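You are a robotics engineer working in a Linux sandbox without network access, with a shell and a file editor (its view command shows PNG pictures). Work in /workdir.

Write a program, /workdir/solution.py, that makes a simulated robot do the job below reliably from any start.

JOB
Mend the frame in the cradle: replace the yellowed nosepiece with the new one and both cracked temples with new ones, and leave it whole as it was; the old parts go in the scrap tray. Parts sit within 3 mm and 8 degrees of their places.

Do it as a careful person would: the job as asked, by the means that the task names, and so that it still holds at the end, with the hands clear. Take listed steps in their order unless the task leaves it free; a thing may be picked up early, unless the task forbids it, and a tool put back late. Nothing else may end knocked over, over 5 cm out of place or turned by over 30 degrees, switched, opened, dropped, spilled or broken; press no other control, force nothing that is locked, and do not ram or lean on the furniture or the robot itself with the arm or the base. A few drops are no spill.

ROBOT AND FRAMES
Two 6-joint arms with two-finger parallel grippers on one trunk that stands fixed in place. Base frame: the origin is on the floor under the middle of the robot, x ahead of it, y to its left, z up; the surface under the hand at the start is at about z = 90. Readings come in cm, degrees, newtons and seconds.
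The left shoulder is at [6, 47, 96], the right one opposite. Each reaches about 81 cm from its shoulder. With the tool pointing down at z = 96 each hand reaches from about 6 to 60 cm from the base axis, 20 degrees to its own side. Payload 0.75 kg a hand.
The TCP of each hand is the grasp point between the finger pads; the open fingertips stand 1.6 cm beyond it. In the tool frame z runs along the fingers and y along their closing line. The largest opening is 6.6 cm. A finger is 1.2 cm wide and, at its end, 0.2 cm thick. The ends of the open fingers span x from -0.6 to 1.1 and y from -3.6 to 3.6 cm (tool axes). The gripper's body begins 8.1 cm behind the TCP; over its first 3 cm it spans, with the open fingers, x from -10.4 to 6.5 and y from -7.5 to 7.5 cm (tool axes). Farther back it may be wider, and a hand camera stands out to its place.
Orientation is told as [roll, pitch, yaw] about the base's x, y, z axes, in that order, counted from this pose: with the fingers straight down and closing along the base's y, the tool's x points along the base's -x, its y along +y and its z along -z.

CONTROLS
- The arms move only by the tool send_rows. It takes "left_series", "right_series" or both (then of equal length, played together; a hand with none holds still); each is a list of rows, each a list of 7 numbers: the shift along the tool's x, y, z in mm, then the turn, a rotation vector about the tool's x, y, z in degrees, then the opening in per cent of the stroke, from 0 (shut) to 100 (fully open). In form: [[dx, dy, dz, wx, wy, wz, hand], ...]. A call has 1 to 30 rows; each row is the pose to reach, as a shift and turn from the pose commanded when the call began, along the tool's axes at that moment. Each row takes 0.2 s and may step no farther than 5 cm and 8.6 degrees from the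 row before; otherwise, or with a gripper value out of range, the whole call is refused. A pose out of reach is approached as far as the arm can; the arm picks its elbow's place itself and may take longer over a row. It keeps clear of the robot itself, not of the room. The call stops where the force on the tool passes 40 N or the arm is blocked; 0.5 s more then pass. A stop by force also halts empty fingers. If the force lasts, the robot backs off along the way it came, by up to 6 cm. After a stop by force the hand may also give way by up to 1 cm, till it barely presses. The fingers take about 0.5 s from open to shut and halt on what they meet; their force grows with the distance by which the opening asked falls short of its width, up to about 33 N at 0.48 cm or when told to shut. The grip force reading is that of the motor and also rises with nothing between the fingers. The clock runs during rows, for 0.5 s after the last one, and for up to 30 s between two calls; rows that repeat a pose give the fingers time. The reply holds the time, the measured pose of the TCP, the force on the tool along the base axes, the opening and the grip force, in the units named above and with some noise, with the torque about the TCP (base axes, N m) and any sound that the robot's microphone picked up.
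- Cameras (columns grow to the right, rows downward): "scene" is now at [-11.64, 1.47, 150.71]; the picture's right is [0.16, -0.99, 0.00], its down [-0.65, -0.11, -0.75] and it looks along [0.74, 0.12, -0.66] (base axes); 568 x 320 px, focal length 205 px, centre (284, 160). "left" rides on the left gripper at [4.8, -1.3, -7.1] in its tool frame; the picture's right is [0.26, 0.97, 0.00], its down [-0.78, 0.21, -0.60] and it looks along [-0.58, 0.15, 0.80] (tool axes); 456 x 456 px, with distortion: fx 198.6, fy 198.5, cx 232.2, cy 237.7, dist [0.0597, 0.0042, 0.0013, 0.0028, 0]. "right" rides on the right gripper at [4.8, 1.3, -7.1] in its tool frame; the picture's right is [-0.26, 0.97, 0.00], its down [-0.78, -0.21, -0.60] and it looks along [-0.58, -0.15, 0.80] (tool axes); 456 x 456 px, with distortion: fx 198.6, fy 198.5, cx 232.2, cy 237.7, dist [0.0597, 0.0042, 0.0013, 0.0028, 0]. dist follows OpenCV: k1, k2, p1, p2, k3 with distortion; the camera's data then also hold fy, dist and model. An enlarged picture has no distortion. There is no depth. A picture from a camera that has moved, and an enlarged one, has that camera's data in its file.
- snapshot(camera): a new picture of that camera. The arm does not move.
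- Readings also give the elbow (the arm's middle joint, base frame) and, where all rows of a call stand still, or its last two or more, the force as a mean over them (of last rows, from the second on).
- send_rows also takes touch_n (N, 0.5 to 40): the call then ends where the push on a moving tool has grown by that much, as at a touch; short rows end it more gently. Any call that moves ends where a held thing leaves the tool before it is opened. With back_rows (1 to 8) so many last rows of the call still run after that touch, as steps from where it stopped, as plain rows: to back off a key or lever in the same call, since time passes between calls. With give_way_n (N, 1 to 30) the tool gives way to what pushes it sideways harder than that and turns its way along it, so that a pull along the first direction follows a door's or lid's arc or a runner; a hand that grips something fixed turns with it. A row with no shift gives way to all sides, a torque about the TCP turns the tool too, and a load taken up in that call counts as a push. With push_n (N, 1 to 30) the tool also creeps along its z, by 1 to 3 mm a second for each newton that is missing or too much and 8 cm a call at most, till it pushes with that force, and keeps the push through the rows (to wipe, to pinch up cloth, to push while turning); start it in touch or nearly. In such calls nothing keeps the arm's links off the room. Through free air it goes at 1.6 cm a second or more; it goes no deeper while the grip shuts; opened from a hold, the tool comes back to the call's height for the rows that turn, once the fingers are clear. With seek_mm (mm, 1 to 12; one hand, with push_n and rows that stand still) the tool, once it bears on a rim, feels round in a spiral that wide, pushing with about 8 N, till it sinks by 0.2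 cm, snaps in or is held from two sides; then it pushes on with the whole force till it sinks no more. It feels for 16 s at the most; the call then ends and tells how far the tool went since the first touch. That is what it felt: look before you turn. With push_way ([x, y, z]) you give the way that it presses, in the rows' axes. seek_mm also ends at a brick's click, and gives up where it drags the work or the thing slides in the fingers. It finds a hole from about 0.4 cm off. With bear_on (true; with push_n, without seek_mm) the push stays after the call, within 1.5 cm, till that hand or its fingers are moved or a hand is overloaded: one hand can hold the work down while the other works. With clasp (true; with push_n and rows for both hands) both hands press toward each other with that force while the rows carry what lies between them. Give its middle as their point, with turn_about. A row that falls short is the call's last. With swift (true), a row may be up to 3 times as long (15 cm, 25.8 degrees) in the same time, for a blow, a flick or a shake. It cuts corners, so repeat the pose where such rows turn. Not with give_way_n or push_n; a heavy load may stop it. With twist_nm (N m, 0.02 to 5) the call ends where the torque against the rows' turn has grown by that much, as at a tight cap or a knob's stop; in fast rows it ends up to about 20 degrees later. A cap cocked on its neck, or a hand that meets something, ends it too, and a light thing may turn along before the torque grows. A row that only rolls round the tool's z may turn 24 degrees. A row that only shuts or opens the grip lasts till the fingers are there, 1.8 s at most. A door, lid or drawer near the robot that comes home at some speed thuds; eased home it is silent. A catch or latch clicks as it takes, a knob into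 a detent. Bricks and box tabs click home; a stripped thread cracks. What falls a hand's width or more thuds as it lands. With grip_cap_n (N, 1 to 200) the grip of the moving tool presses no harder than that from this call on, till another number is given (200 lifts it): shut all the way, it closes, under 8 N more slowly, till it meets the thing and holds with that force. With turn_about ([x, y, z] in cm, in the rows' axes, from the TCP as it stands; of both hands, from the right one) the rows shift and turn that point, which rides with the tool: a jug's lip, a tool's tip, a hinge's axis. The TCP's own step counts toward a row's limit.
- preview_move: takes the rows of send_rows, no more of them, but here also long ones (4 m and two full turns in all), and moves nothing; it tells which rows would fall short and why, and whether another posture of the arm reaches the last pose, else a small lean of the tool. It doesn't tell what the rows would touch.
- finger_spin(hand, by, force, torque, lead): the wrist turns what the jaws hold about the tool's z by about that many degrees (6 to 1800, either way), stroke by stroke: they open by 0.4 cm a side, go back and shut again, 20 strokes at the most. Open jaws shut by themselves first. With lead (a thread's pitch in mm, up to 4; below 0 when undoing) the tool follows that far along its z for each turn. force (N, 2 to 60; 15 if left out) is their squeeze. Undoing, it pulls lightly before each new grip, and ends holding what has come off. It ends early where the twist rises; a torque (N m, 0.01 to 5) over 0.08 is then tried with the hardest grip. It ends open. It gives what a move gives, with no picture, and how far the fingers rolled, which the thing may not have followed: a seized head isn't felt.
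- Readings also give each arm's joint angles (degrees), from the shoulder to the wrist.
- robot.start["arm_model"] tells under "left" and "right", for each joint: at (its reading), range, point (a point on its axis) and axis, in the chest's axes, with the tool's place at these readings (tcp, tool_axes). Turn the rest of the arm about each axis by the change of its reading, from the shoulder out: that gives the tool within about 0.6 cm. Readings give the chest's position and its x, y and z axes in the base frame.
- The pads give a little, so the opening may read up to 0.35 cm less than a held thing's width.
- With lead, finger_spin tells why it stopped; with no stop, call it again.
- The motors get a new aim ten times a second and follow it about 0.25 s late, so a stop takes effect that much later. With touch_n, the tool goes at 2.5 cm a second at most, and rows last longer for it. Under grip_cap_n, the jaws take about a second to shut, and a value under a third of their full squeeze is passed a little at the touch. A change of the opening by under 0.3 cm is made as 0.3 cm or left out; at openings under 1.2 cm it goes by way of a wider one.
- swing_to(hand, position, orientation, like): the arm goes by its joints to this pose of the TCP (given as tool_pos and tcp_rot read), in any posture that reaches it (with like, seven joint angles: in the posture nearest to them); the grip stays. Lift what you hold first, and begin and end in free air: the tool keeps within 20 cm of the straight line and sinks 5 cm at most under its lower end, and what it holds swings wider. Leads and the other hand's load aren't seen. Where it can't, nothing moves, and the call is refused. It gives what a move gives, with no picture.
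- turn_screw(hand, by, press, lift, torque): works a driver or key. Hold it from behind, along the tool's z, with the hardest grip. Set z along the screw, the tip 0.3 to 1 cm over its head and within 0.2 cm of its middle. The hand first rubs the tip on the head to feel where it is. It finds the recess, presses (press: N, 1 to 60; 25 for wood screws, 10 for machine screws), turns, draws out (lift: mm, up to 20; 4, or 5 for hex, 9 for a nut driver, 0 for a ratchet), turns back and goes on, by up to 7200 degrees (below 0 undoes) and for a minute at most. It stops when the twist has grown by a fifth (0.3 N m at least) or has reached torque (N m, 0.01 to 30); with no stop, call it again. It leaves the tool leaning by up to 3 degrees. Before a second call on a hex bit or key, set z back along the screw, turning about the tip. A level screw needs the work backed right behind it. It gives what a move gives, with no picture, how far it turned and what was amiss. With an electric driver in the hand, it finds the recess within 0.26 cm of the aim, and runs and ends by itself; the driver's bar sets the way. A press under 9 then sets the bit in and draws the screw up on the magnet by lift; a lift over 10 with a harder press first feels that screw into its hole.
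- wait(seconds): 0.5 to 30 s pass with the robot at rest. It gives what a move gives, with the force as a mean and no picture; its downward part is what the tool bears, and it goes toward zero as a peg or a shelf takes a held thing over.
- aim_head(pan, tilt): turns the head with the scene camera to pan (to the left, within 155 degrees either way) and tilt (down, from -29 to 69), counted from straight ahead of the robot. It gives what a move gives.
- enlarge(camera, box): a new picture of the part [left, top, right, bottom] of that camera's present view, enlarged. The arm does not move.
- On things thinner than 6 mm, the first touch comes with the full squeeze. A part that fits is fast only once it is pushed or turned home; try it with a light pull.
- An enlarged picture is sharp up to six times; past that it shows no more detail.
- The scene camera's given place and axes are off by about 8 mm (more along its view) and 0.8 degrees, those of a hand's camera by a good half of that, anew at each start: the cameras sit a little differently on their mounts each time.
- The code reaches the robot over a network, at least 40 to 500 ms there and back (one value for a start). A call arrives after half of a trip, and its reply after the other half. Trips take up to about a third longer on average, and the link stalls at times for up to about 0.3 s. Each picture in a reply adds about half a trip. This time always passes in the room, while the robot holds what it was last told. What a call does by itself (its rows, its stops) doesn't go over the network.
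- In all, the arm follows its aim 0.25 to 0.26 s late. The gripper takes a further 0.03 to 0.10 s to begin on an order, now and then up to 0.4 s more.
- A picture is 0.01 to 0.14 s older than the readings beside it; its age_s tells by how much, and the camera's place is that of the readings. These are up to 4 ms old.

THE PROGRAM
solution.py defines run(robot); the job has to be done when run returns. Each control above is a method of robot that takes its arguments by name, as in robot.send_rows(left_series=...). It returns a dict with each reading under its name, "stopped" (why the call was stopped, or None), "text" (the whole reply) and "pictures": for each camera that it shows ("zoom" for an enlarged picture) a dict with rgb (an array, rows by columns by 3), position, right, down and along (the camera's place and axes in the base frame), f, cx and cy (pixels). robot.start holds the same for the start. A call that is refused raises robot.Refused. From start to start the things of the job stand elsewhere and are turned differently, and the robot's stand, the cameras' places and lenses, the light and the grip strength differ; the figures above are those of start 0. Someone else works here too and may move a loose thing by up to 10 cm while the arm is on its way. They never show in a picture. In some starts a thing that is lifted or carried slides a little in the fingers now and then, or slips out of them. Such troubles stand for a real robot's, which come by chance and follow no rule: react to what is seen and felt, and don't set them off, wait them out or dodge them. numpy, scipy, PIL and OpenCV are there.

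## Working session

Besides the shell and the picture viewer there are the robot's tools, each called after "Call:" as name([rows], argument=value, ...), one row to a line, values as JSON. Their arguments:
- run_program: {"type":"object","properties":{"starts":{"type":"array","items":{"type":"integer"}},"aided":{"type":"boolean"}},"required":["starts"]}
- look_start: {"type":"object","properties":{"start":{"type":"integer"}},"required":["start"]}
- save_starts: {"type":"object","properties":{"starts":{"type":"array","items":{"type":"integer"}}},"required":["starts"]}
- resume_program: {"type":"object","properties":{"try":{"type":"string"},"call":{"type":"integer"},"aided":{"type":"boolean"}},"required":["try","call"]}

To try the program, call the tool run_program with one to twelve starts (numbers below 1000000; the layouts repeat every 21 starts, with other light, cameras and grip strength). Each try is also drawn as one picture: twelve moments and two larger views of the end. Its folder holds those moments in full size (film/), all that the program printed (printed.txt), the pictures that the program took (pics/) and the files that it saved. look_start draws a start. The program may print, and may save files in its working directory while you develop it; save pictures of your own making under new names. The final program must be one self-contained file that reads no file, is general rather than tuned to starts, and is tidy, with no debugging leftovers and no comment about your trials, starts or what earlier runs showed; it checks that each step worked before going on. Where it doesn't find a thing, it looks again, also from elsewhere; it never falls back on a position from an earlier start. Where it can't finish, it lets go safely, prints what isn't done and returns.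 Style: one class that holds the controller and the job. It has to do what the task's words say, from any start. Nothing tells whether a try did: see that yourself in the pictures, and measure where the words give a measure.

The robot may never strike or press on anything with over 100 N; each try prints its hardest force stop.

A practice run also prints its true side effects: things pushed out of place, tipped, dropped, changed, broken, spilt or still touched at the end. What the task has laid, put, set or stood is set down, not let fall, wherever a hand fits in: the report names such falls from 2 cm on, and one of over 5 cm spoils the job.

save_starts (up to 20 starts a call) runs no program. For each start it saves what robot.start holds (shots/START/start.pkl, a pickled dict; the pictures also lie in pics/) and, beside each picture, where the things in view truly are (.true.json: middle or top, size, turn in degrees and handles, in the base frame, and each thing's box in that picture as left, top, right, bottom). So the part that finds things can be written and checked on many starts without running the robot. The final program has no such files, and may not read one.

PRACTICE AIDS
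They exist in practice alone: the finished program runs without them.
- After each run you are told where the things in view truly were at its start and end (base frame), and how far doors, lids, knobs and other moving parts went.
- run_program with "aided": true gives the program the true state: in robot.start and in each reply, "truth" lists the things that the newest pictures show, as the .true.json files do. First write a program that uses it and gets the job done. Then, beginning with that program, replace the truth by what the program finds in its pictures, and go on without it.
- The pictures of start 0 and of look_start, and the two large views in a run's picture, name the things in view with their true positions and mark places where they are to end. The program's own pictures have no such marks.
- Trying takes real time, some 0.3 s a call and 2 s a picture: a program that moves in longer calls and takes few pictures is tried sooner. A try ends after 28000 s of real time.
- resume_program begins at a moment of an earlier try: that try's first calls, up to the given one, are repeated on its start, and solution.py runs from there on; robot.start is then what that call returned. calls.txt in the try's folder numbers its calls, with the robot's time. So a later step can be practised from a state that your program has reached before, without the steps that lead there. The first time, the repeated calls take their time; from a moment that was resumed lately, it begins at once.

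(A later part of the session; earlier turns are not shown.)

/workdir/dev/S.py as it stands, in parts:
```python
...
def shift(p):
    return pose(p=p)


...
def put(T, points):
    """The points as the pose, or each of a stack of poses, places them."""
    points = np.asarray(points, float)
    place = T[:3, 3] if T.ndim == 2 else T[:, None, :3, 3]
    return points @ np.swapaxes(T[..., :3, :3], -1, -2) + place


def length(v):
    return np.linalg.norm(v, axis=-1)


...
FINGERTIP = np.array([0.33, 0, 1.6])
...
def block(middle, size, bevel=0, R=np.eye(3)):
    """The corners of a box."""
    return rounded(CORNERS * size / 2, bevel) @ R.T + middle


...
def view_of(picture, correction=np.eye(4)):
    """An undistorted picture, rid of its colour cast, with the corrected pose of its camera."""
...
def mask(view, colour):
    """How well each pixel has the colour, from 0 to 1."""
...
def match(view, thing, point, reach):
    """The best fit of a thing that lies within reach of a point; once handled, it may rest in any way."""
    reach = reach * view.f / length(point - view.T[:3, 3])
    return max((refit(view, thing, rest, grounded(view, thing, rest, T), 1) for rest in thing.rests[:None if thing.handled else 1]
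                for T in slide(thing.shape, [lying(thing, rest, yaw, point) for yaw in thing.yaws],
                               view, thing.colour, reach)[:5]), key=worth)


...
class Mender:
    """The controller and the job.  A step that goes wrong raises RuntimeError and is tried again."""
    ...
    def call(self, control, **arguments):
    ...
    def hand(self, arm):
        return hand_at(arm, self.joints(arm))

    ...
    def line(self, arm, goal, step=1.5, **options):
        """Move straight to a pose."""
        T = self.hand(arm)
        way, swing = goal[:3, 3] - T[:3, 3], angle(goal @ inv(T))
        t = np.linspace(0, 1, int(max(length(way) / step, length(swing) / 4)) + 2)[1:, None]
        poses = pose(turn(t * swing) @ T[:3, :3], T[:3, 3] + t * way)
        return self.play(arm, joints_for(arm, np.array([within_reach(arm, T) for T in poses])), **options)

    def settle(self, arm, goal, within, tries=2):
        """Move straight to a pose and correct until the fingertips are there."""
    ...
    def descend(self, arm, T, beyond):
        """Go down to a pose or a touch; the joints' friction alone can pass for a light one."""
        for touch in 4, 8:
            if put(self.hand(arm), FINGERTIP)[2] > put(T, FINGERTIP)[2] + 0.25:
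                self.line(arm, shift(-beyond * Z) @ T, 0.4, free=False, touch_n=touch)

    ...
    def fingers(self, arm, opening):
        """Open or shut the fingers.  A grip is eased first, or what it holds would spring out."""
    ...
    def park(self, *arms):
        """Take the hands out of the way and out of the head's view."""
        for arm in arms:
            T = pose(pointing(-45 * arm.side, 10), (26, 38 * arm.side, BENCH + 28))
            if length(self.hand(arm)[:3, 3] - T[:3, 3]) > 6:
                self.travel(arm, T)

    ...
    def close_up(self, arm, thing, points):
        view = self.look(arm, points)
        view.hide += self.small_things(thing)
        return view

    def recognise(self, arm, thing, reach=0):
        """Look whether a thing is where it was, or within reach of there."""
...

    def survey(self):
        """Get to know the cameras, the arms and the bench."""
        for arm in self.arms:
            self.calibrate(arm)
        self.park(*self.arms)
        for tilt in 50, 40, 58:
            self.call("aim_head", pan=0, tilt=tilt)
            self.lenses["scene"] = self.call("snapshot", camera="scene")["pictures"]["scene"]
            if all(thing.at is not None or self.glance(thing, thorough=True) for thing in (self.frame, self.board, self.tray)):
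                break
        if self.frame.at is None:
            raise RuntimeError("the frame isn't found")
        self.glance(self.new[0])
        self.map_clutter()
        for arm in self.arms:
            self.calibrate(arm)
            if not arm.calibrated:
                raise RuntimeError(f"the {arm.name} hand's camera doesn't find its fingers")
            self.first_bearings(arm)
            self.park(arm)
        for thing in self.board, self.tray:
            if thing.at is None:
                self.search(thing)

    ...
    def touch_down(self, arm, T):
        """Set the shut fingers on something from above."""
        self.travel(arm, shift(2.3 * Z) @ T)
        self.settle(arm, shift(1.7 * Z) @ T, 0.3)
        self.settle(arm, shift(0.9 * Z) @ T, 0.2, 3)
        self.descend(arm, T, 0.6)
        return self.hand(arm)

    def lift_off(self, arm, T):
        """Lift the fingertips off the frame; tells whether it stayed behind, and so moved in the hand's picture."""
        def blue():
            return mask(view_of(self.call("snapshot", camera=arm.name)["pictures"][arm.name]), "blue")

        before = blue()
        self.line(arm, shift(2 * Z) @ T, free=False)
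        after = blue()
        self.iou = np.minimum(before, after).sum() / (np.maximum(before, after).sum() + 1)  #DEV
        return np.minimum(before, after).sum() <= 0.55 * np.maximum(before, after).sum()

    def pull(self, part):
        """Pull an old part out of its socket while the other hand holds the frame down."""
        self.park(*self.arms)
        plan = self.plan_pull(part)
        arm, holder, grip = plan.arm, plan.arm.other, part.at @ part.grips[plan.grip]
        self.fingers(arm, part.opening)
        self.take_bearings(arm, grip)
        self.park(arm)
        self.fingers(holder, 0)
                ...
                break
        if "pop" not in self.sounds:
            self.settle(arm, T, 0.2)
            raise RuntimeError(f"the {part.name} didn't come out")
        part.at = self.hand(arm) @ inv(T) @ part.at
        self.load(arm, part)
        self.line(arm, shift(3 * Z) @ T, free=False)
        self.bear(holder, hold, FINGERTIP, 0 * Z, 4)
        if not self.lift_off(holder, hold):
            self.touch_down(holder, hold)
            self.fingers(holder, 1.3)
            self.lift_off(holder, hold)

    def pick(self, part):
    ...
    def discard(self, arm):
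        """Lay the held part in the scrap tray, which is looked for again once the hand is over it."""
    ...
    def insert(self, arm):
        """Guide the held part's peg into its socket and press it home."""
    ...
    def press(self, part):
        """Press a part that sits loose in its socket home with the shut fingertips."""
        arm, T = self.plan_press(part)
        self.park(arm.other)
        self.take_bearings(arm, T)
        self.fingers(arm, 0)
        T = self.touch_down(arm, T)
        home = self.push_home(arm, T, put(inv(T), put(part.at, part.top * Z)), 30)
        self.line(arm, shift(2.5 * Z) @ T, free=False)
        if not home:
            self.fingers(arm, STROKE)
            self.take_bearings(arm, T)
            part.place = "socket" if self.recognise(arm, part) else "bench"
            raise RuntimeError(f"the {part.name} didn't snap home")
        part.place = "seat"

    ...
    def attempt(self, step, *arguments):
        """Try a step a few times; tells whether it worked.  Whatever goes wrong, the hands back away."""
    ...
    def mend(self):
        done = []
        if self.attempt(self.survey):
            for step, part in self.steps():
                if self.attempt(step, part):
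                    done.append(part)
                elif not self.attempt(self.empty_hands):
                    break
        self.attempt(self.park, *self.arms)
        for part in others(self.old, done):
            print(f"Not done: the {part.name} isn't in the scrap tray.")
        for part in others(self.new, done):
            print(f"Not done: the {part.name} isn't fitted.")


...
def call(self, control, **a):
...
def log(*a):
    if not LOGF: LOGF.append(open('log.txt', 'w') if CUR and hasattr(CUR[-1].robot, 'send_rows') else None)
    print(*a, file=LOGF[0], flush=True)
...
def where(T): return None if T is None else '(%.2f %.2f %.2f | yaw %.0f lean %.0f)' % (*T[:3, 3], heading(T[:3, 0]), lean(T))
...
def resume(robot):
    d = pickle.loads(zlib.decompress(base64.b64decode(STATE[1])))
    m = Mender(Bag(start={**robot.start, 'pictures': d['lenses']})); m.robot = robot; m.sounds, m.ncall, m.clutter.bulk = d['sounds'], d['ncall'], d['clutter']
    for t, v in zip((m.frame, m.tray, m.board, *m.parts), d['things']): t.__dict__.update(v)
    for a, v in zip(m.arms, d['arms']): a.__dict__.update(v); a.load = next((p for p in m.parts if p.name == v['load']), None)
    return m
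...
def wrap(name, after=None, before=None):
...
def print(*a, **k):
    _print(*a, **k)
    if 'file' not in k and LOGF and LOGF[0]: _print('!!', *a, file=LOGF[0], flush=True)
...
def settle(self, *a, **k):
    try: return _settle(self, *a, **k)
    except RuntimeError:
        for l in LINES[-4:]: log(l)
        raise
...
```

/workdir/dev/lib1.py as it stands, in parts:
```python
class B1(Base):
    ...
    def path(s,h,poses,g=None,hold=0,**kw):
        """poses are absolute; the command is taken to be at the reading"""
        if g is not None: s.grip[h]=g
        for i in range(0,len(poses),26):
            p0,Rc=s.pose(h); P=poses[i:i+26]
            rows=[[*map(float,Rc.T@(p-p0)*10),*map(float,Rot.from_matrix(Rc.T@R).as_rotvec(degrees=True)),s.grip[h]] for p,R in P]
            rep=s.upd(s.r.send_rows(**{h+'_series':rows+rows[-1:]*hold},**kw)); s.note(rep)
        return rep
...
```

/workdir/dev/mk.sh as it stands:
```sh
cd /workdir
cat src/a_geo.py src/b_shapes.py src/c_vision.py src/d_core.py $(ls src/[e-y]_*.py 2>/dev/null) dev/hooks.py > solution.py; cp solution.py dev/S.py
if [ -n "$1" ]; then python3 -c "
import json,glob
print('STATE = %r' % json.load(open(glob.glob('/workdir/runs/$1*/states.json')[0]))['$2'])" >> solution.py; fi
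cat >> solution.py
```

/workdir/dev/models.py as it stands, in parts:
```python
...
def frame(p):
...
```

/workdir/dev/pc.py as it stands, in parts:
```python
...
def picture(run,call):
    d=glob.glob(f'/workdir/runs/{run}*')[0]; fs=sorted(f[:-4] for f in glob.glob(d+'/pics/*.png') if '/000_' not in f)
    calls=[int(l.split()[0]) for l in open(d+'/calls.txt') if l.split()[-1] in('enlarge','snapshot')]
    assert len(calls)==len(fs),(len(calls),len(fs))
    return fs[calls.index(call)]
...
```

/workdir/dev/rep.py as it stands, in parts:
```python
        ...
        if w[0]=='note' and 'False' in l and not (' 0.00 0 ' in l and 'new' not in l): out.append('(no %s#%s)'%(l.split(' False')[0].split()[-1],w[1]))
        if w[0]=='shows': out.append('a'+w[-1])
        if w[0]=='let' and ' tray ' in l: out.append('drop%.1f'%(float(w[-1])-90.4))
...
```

Call:
resume_program(try="042_start122", call=57)

```text
start 122: the program ran to its end; ended at 103 s after 11 calls; force stops 0; side effects: mend left old is still touched; picture: runs/045_start122/film.png
truly, at the start (base frame, cm): glasses front middle [40.0, 14.0, 91.8], turned -90.0 degrees; new nosepiece middle [46.0, 4.2, 90.6], turned -70.0 degrees; new temple middle [41.4, -10.6, 97.9], turned -89.0 degrees; yellowed nosepiece middle [40.2, 14.0, 92.6], turned -90.0 degrees; cracked temple middle [39.9, 20.4, 98.9], turned -90.0 degrees; cracked temple middle [39.9, 7.7, 98.9], turned -90.0 degrees; scrap tray top [39.5, 32.5, 90.4], turned -90.0 degrees; scrap tray middle [39.5, 32.5, 91.7], turned -90.0 degrees; optical screwdriver middle [54.7, 32.4, 90.5], turned -84.0 degrees; right bench top drawer middle [41.6, 13.0, 77.3], slid to -0.0 (shut 0.0, open 29.0); nose pad pliers middle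 [64.7, 23.1, 90.5], turned 80.0 degrees; black glasses case lid middle [57.0, 51.0, 94.6], turned to -0.0 degrees (shut 0.0, open 105.0); nose pad pliers arm middle [66.7, 22.4, 90.5], turned to -0.0 degrees (shut 0.0, open 25.0); spares board middle [37.8, -8.2, 91.7], turned -89.0 degrees; glasses case middle [57.0, 51.0, 91.4], turned -90.0 degrees; job tray middle [62.0, 1.0, 92.1], turned 0.0 degrees
truly, at the end (base frame, cm): glasses front middle [40.0, 13.9, 91.8], turned -90.0 degrees; new nosepiece middle [46.0, 4.2, 90.6], turned -70.0 degrees; new temple middle [41.4, -10.6, 97.9], turned -89.0 degrees; yellowed nosepiece middle [40.1, 13.9, 92.6], turned -90.0 degrees; cracked temple middle [39.9, 20.4, 101.5], turned -90.0 degrees; cracked temple middle [39.9, 7.6, 98.9], turned -90.0 degrees; scrap tray top [39.5, 32.5, 90.4], turned -90.0 degrees; scrap tray middle [39.5, 32.5, 91.7], turned -90.0 degrees; optical screwdriver middle [54.7, 32.4, 90.5], turned -84.0 degrees; right bench top drawer middle [41.6, 13.0, 77.3], slid to -0.0 (shut 0.0, open 29.0); spares board middle [37.8, -8.2, 91.7], turned -89.0 degrees; nose pad pliers middle [64.7, 23.1, 90.5], turned 80.0 degrees; nose pad pliers arm middle [66.7, 22.4, 90.5], turned to -0.0 degrees (shut 0.0, open 25.0); job tray middle [62.0, 1.0, 92.1], turned 0.0 degrees; glasses middle [62.0, -7.0, 92.5], turned 0.0 degrees; black glasses case lid middle [57.0, 51.0, 94.6], turned to -0.0 degrees (shut 0.0, open 105.0)
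truly, parts that move: right bench top drawer slides from 0 (shut) to 290 (open) mm: -0 at the start, -0 to -0 on the way, -0 at the end; black glasses case lid turns from 0 (shut) to 105 (open) degrees: -0 at the start, -0 to -0 on the way, -0 at the end; nose pad pliers arm turns from 0 (shut) to 25 (open) degrees: -0 at the start, -0 to -0 on the way, -0 at the end; right bench third drawer slides from 0 (shut) to 290 (open) mm: 0 at the start, 0 to 0 on the way, 0 at the end
[0. 0. 0.] 0.0 [1.1, 3.1, 1.1] (39.57 14.39 89.99 | yaw -1 lean 0) 0.65
[-0.06 -0.03  0.8 ] 0.0 [-1.9, -7.4, -3.9] (39.85 14.54 90.03 | yaw -1 lean 1) 0.6086956521739131
[-0.01 -0.01  1.36] 0.0 [3.0, 6.3, -3.3] (40.30 14.78 90.07 | yaw -1 lean 1) 0.6956521739130435
[0.12 0.16 1.08] 0.0 [0.5, 1.2, 2.2] (40.42 14.99 90.08 | yaw -2 lean 1) 0.7567567567567568
[-1.03 -0.56  0.65] 0.0 [6.6, 17.2, -1.2] (39.48 14.24 89.98 | yaw -0 lean 0) 0.6170212765957447
[-2.19 -0.86  3.72] 0.0 [0.5, 1.0, -4.6] (39.33 14.04 89.97 | yaw -0 lean 0) 0.5714285714285714
```

View /workdir/runs/045_start122/seq.png

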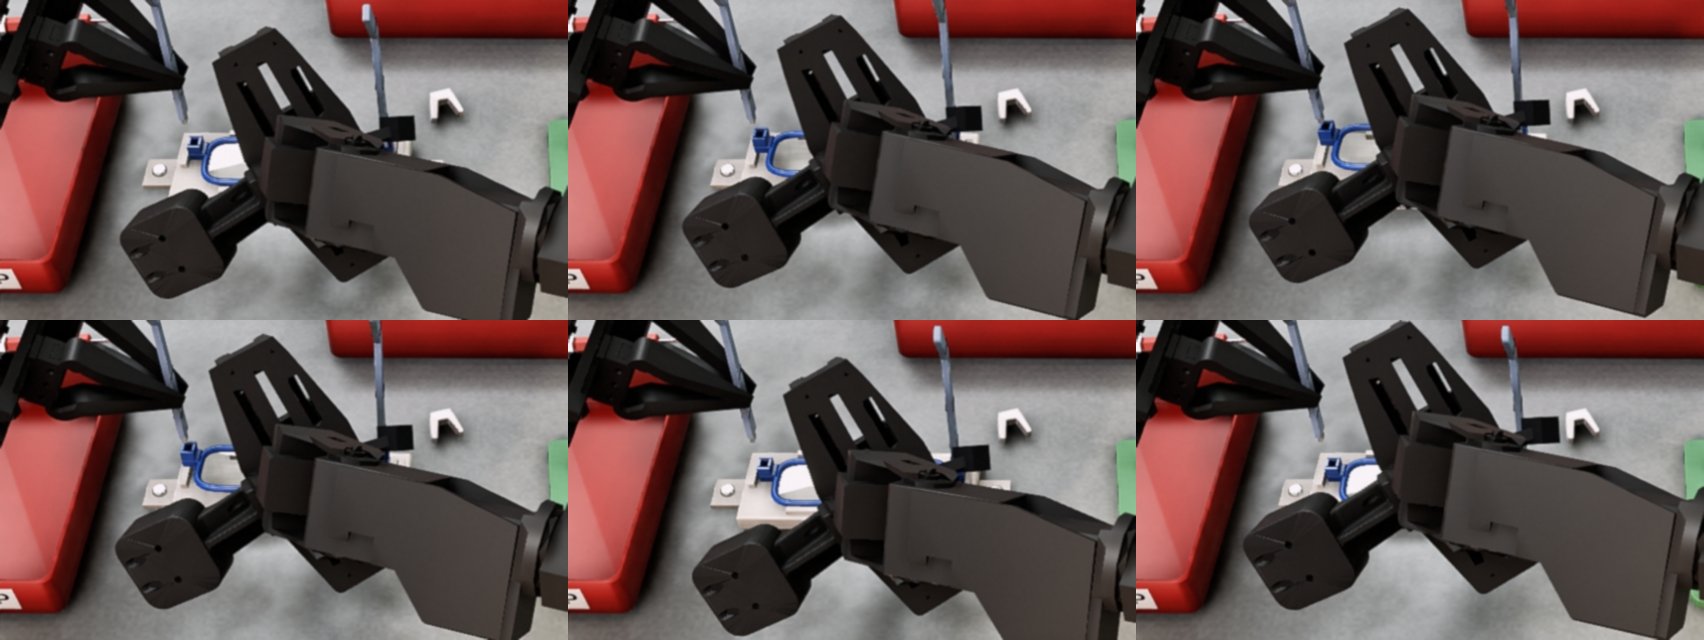

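```bash
cd /workdir; python3 - <<'E'
import sys; sys.path.insert(0,'dev'); from ed import *
block(G,'    def lift_off(','    def pull(','''    def lift_off(self, arm, T):
        """Wipe the fingertips off the frame.  If it clings and rises too, it doesn't move in their picture."""
        def blue():
            return mask(view_of(self.call("snapshot", camera=arm.name)["pictures"][arm.name]), "blue")

        before = blue()
        for back in 0.9, 1.5, 2:
            self.line(arm, T @ shift(-back * Z), 0.5, free=False)
            self.line(arm, shift(1.6 * Z) @ T @ shift(-back * Z), free=False)
            after = blue()
            self.iou = np.minimum(before, after).sum() / (np.maximum(before, after).sum() + 1)  #DEV
            if np.minimum(before, after).sum() <= 0.48 * np.maximum(before, after).sum():
                return
            self.settle(arm, shift(0.9 * Z) @ T, 0.2, 3)
            self.descend(arm, T, 0.3)
        raise RuntimeError(f"the frame clings to the {arm.name} hand")

''')
sub(G,'''        if not self.lift_off(holder, hold):
            self.touch_down(holder, hold)
            self.fingers(holder, 1.3)
            self.lift_off(holder, hold)
''','''        self.lift_off(holder, hold)
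''')
E
bash dev/mk.sh 042_start122 pull71 <<'E'
def test(robot):
    m=resume(robot); a=m.right; a.opening=0; a.lead=np.zeros(6); P=put(m.frame.at,block(1.5*Z,np.array([5,14,2])))
    T0=m.hand(a); m.lift_off(a,shift(.1*Z)@T0); print(m.iou, m.ncall, put(m.hand(a),FINGERTIP)-put(T0,FINGERTIP))
    m.park(a); m.left.opening=0; m.discard(m.left); m.park(m.left); m.recognise(None,m.frame); print(where(m.frame.at))
E
```

```text
(no output)
```

Call:
resume_program(try="042_start122", call=57)

```text
start 122: the program ran to its end; ended at 132 s after 19 calls; force stops 0; side effects: none; picture: runs/046_start122/film.png
truly, at the start (base frame, cm): glasses front middle [40.0, 14.0, 91.8], turned -90.0 degrees; new nosepiece middle [46.0, 4.2, 90.6], turned -70.0 degrees; new temple middle [41.4, -10.6, 97.9], turned -89.0 degrees; yellowed nosepiece middle [40.2, 14.0, 92.6], turned -90.0 degrees; cracked temple middle [39.9, 20.4, 98.9], turned -90.0 degrees; cracked temple middle [39.9, 7.7, 98.9], turned -90.0 degrees; scrap tray top [39.5, 32.5, 90.4], turned -90.0 degrees; scrap tray middle [39.5, 32.5, 91.7], turned -90.0 degrees; optical screwdriver middle [54.7, 32.4, 90.5], turned -84.0 degrees; right bench top drawer middle [41.6, 13.0, 77.3], slid to -0.0 (shut 0.0, open 29.0); nose pad pliers middle [64.7, 23.1, 90.5], turned 80.0 degrees; black glasses case lid middle [57.0, 51.0, 94.6], turned to -0.0 degrees (shut 0.0, open 105.0); nose pad pliers arm middle [66.7, 22.4, 90.5], turned to -0.0 degrees (shut 0.0, open 25.0); spares board middle [37.8, -8.2, 91.7], turned -89.0 degrees; glasses case middle [57.0, 51.0, 91.4], turned -90.0 degrees; job tray middle [62.0, 1.0, 92.1], turned 0.0 degrees
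truly, at the end (base frame, cm): glasses front middle [40.0, 13.9, 91.8], turned -91.0 degrees; new nosepiece middle [46.0, 4.2, 90.6], turned -70.0 degrees; new temple middle [41.3, -5.8, 97.9], turned -89.0 degrees; new temple middle [41.4, -10.6, 97.9], turned -89.0 degrees; yellowed nosepiece middle [40.2, 13.9, 92.6], turned -91.0 degrees; cracked temple middle [40.1, 32.5, 90.6], turned 138.0 degrees; cracked temple middle [39.8, 7.6, 98.9], turned -91.0 degrees; scrap tray top [39.5, 32.5, 90.4], turned -90.0 degrees; scrap tray middle [39.5, 32.5, 91.7], turned -90.0 degrees; optical screwdriver middle [54.7, 32.4, 90.5], turned -84.0 degrees; black glasses case lid middle [57.0, 51.0, 94.6], turned to -0.0 degrees (shut 0.0, open 105.0); spares board middle [37.8, -8.2, 91.7], turned -89.0 degrees; glasses case middle [57.0, 51.0, 91.4], turned -90.0 degrees
truly, parts that move: right bench top drawer slides from 0 (shut) to 290 (open) mm: -0 at the start, -0 to -0 on the way, -0 at the end; black glasses case lid turns from 0 (shut) to 105 (open) degrees: -0 at the start, -0 to -0 on the way, -0 at the end; nose pad pliers arm turns from 0 (shut) to 25 (open) degrees: -0 at the start, -0 to -0 on the way, -0 at the end; frame warmer mode dial turns from 0 (shut) to 100 (open) degrees: 0 at the start, 0 to 0 on the way, 0 at the end; right bench third drawer slides from 0 (shut) to 290 (open) mm: 0 at the start, 0 to 0 on the way, 0 at the end
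0.2722929 75 [-1.24 -0.21  1.7 ]
(39.58 14.37 90.00 | yaw -1 lean 0)
```

```bash
cd /workdir; python3 - <<'E'
import sys; sys.path.insert(0,'dev'); from ed import *
sub(G,'''        self.line(arm, shift(2.5 * Z) @ T, free=False)
        if not home:''','''        self.lift_off(arm, T)
        if not home:''')
sub(Ee,'''    def survey(self):''','''    def frame_astray(self):
        """Whether the head sees the frame away from where it lay in the cradle."""
        self.park(*self.arms)
        points = put(self.frame.at, self.frame.marks)
        seen = match(self.close_up(None, self.frame, points), self.frame, points.mean(0), 3)
        self.astray = seen.share, length(put(seen.T, self.frame.marks) - points).max()  #DEV
        return seen.share > 0.6 and length(put(seen.T, self.frame.marks) - points).max() > 0.9

    def survey(self):''')
sub(G,'''                elif not self.attempt(self.empty_hands):
                    break
''','''                elif not self.attempt(self.empty_hands):
                    break
                self.attempt(self.frame_astray)  #DEV
''')
open(H,'a').write('''wrap('frame_astray', lambda m, r: log('  astray', m.ncall, r, '%.2f %.2f' % m.astray))
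''')
sub('dev/rep.py',"        if w[0]=='shows'","        if w[0]=='astray' and (float(w[4])>.3 or float(w[3])<.6): out.append('(astray %s %s)'%tuple(w[3:5]))\n        if w[0]=='lift' and float(w[-1])>.35: out.append('iou'+w[-1])\n        if w[0]=='shows' and float(w[-1])<1")
E
bash dev/mk.sh <<'E'
def test(robot): Mender(robot).mend()
E
```

```text
(no output)
```

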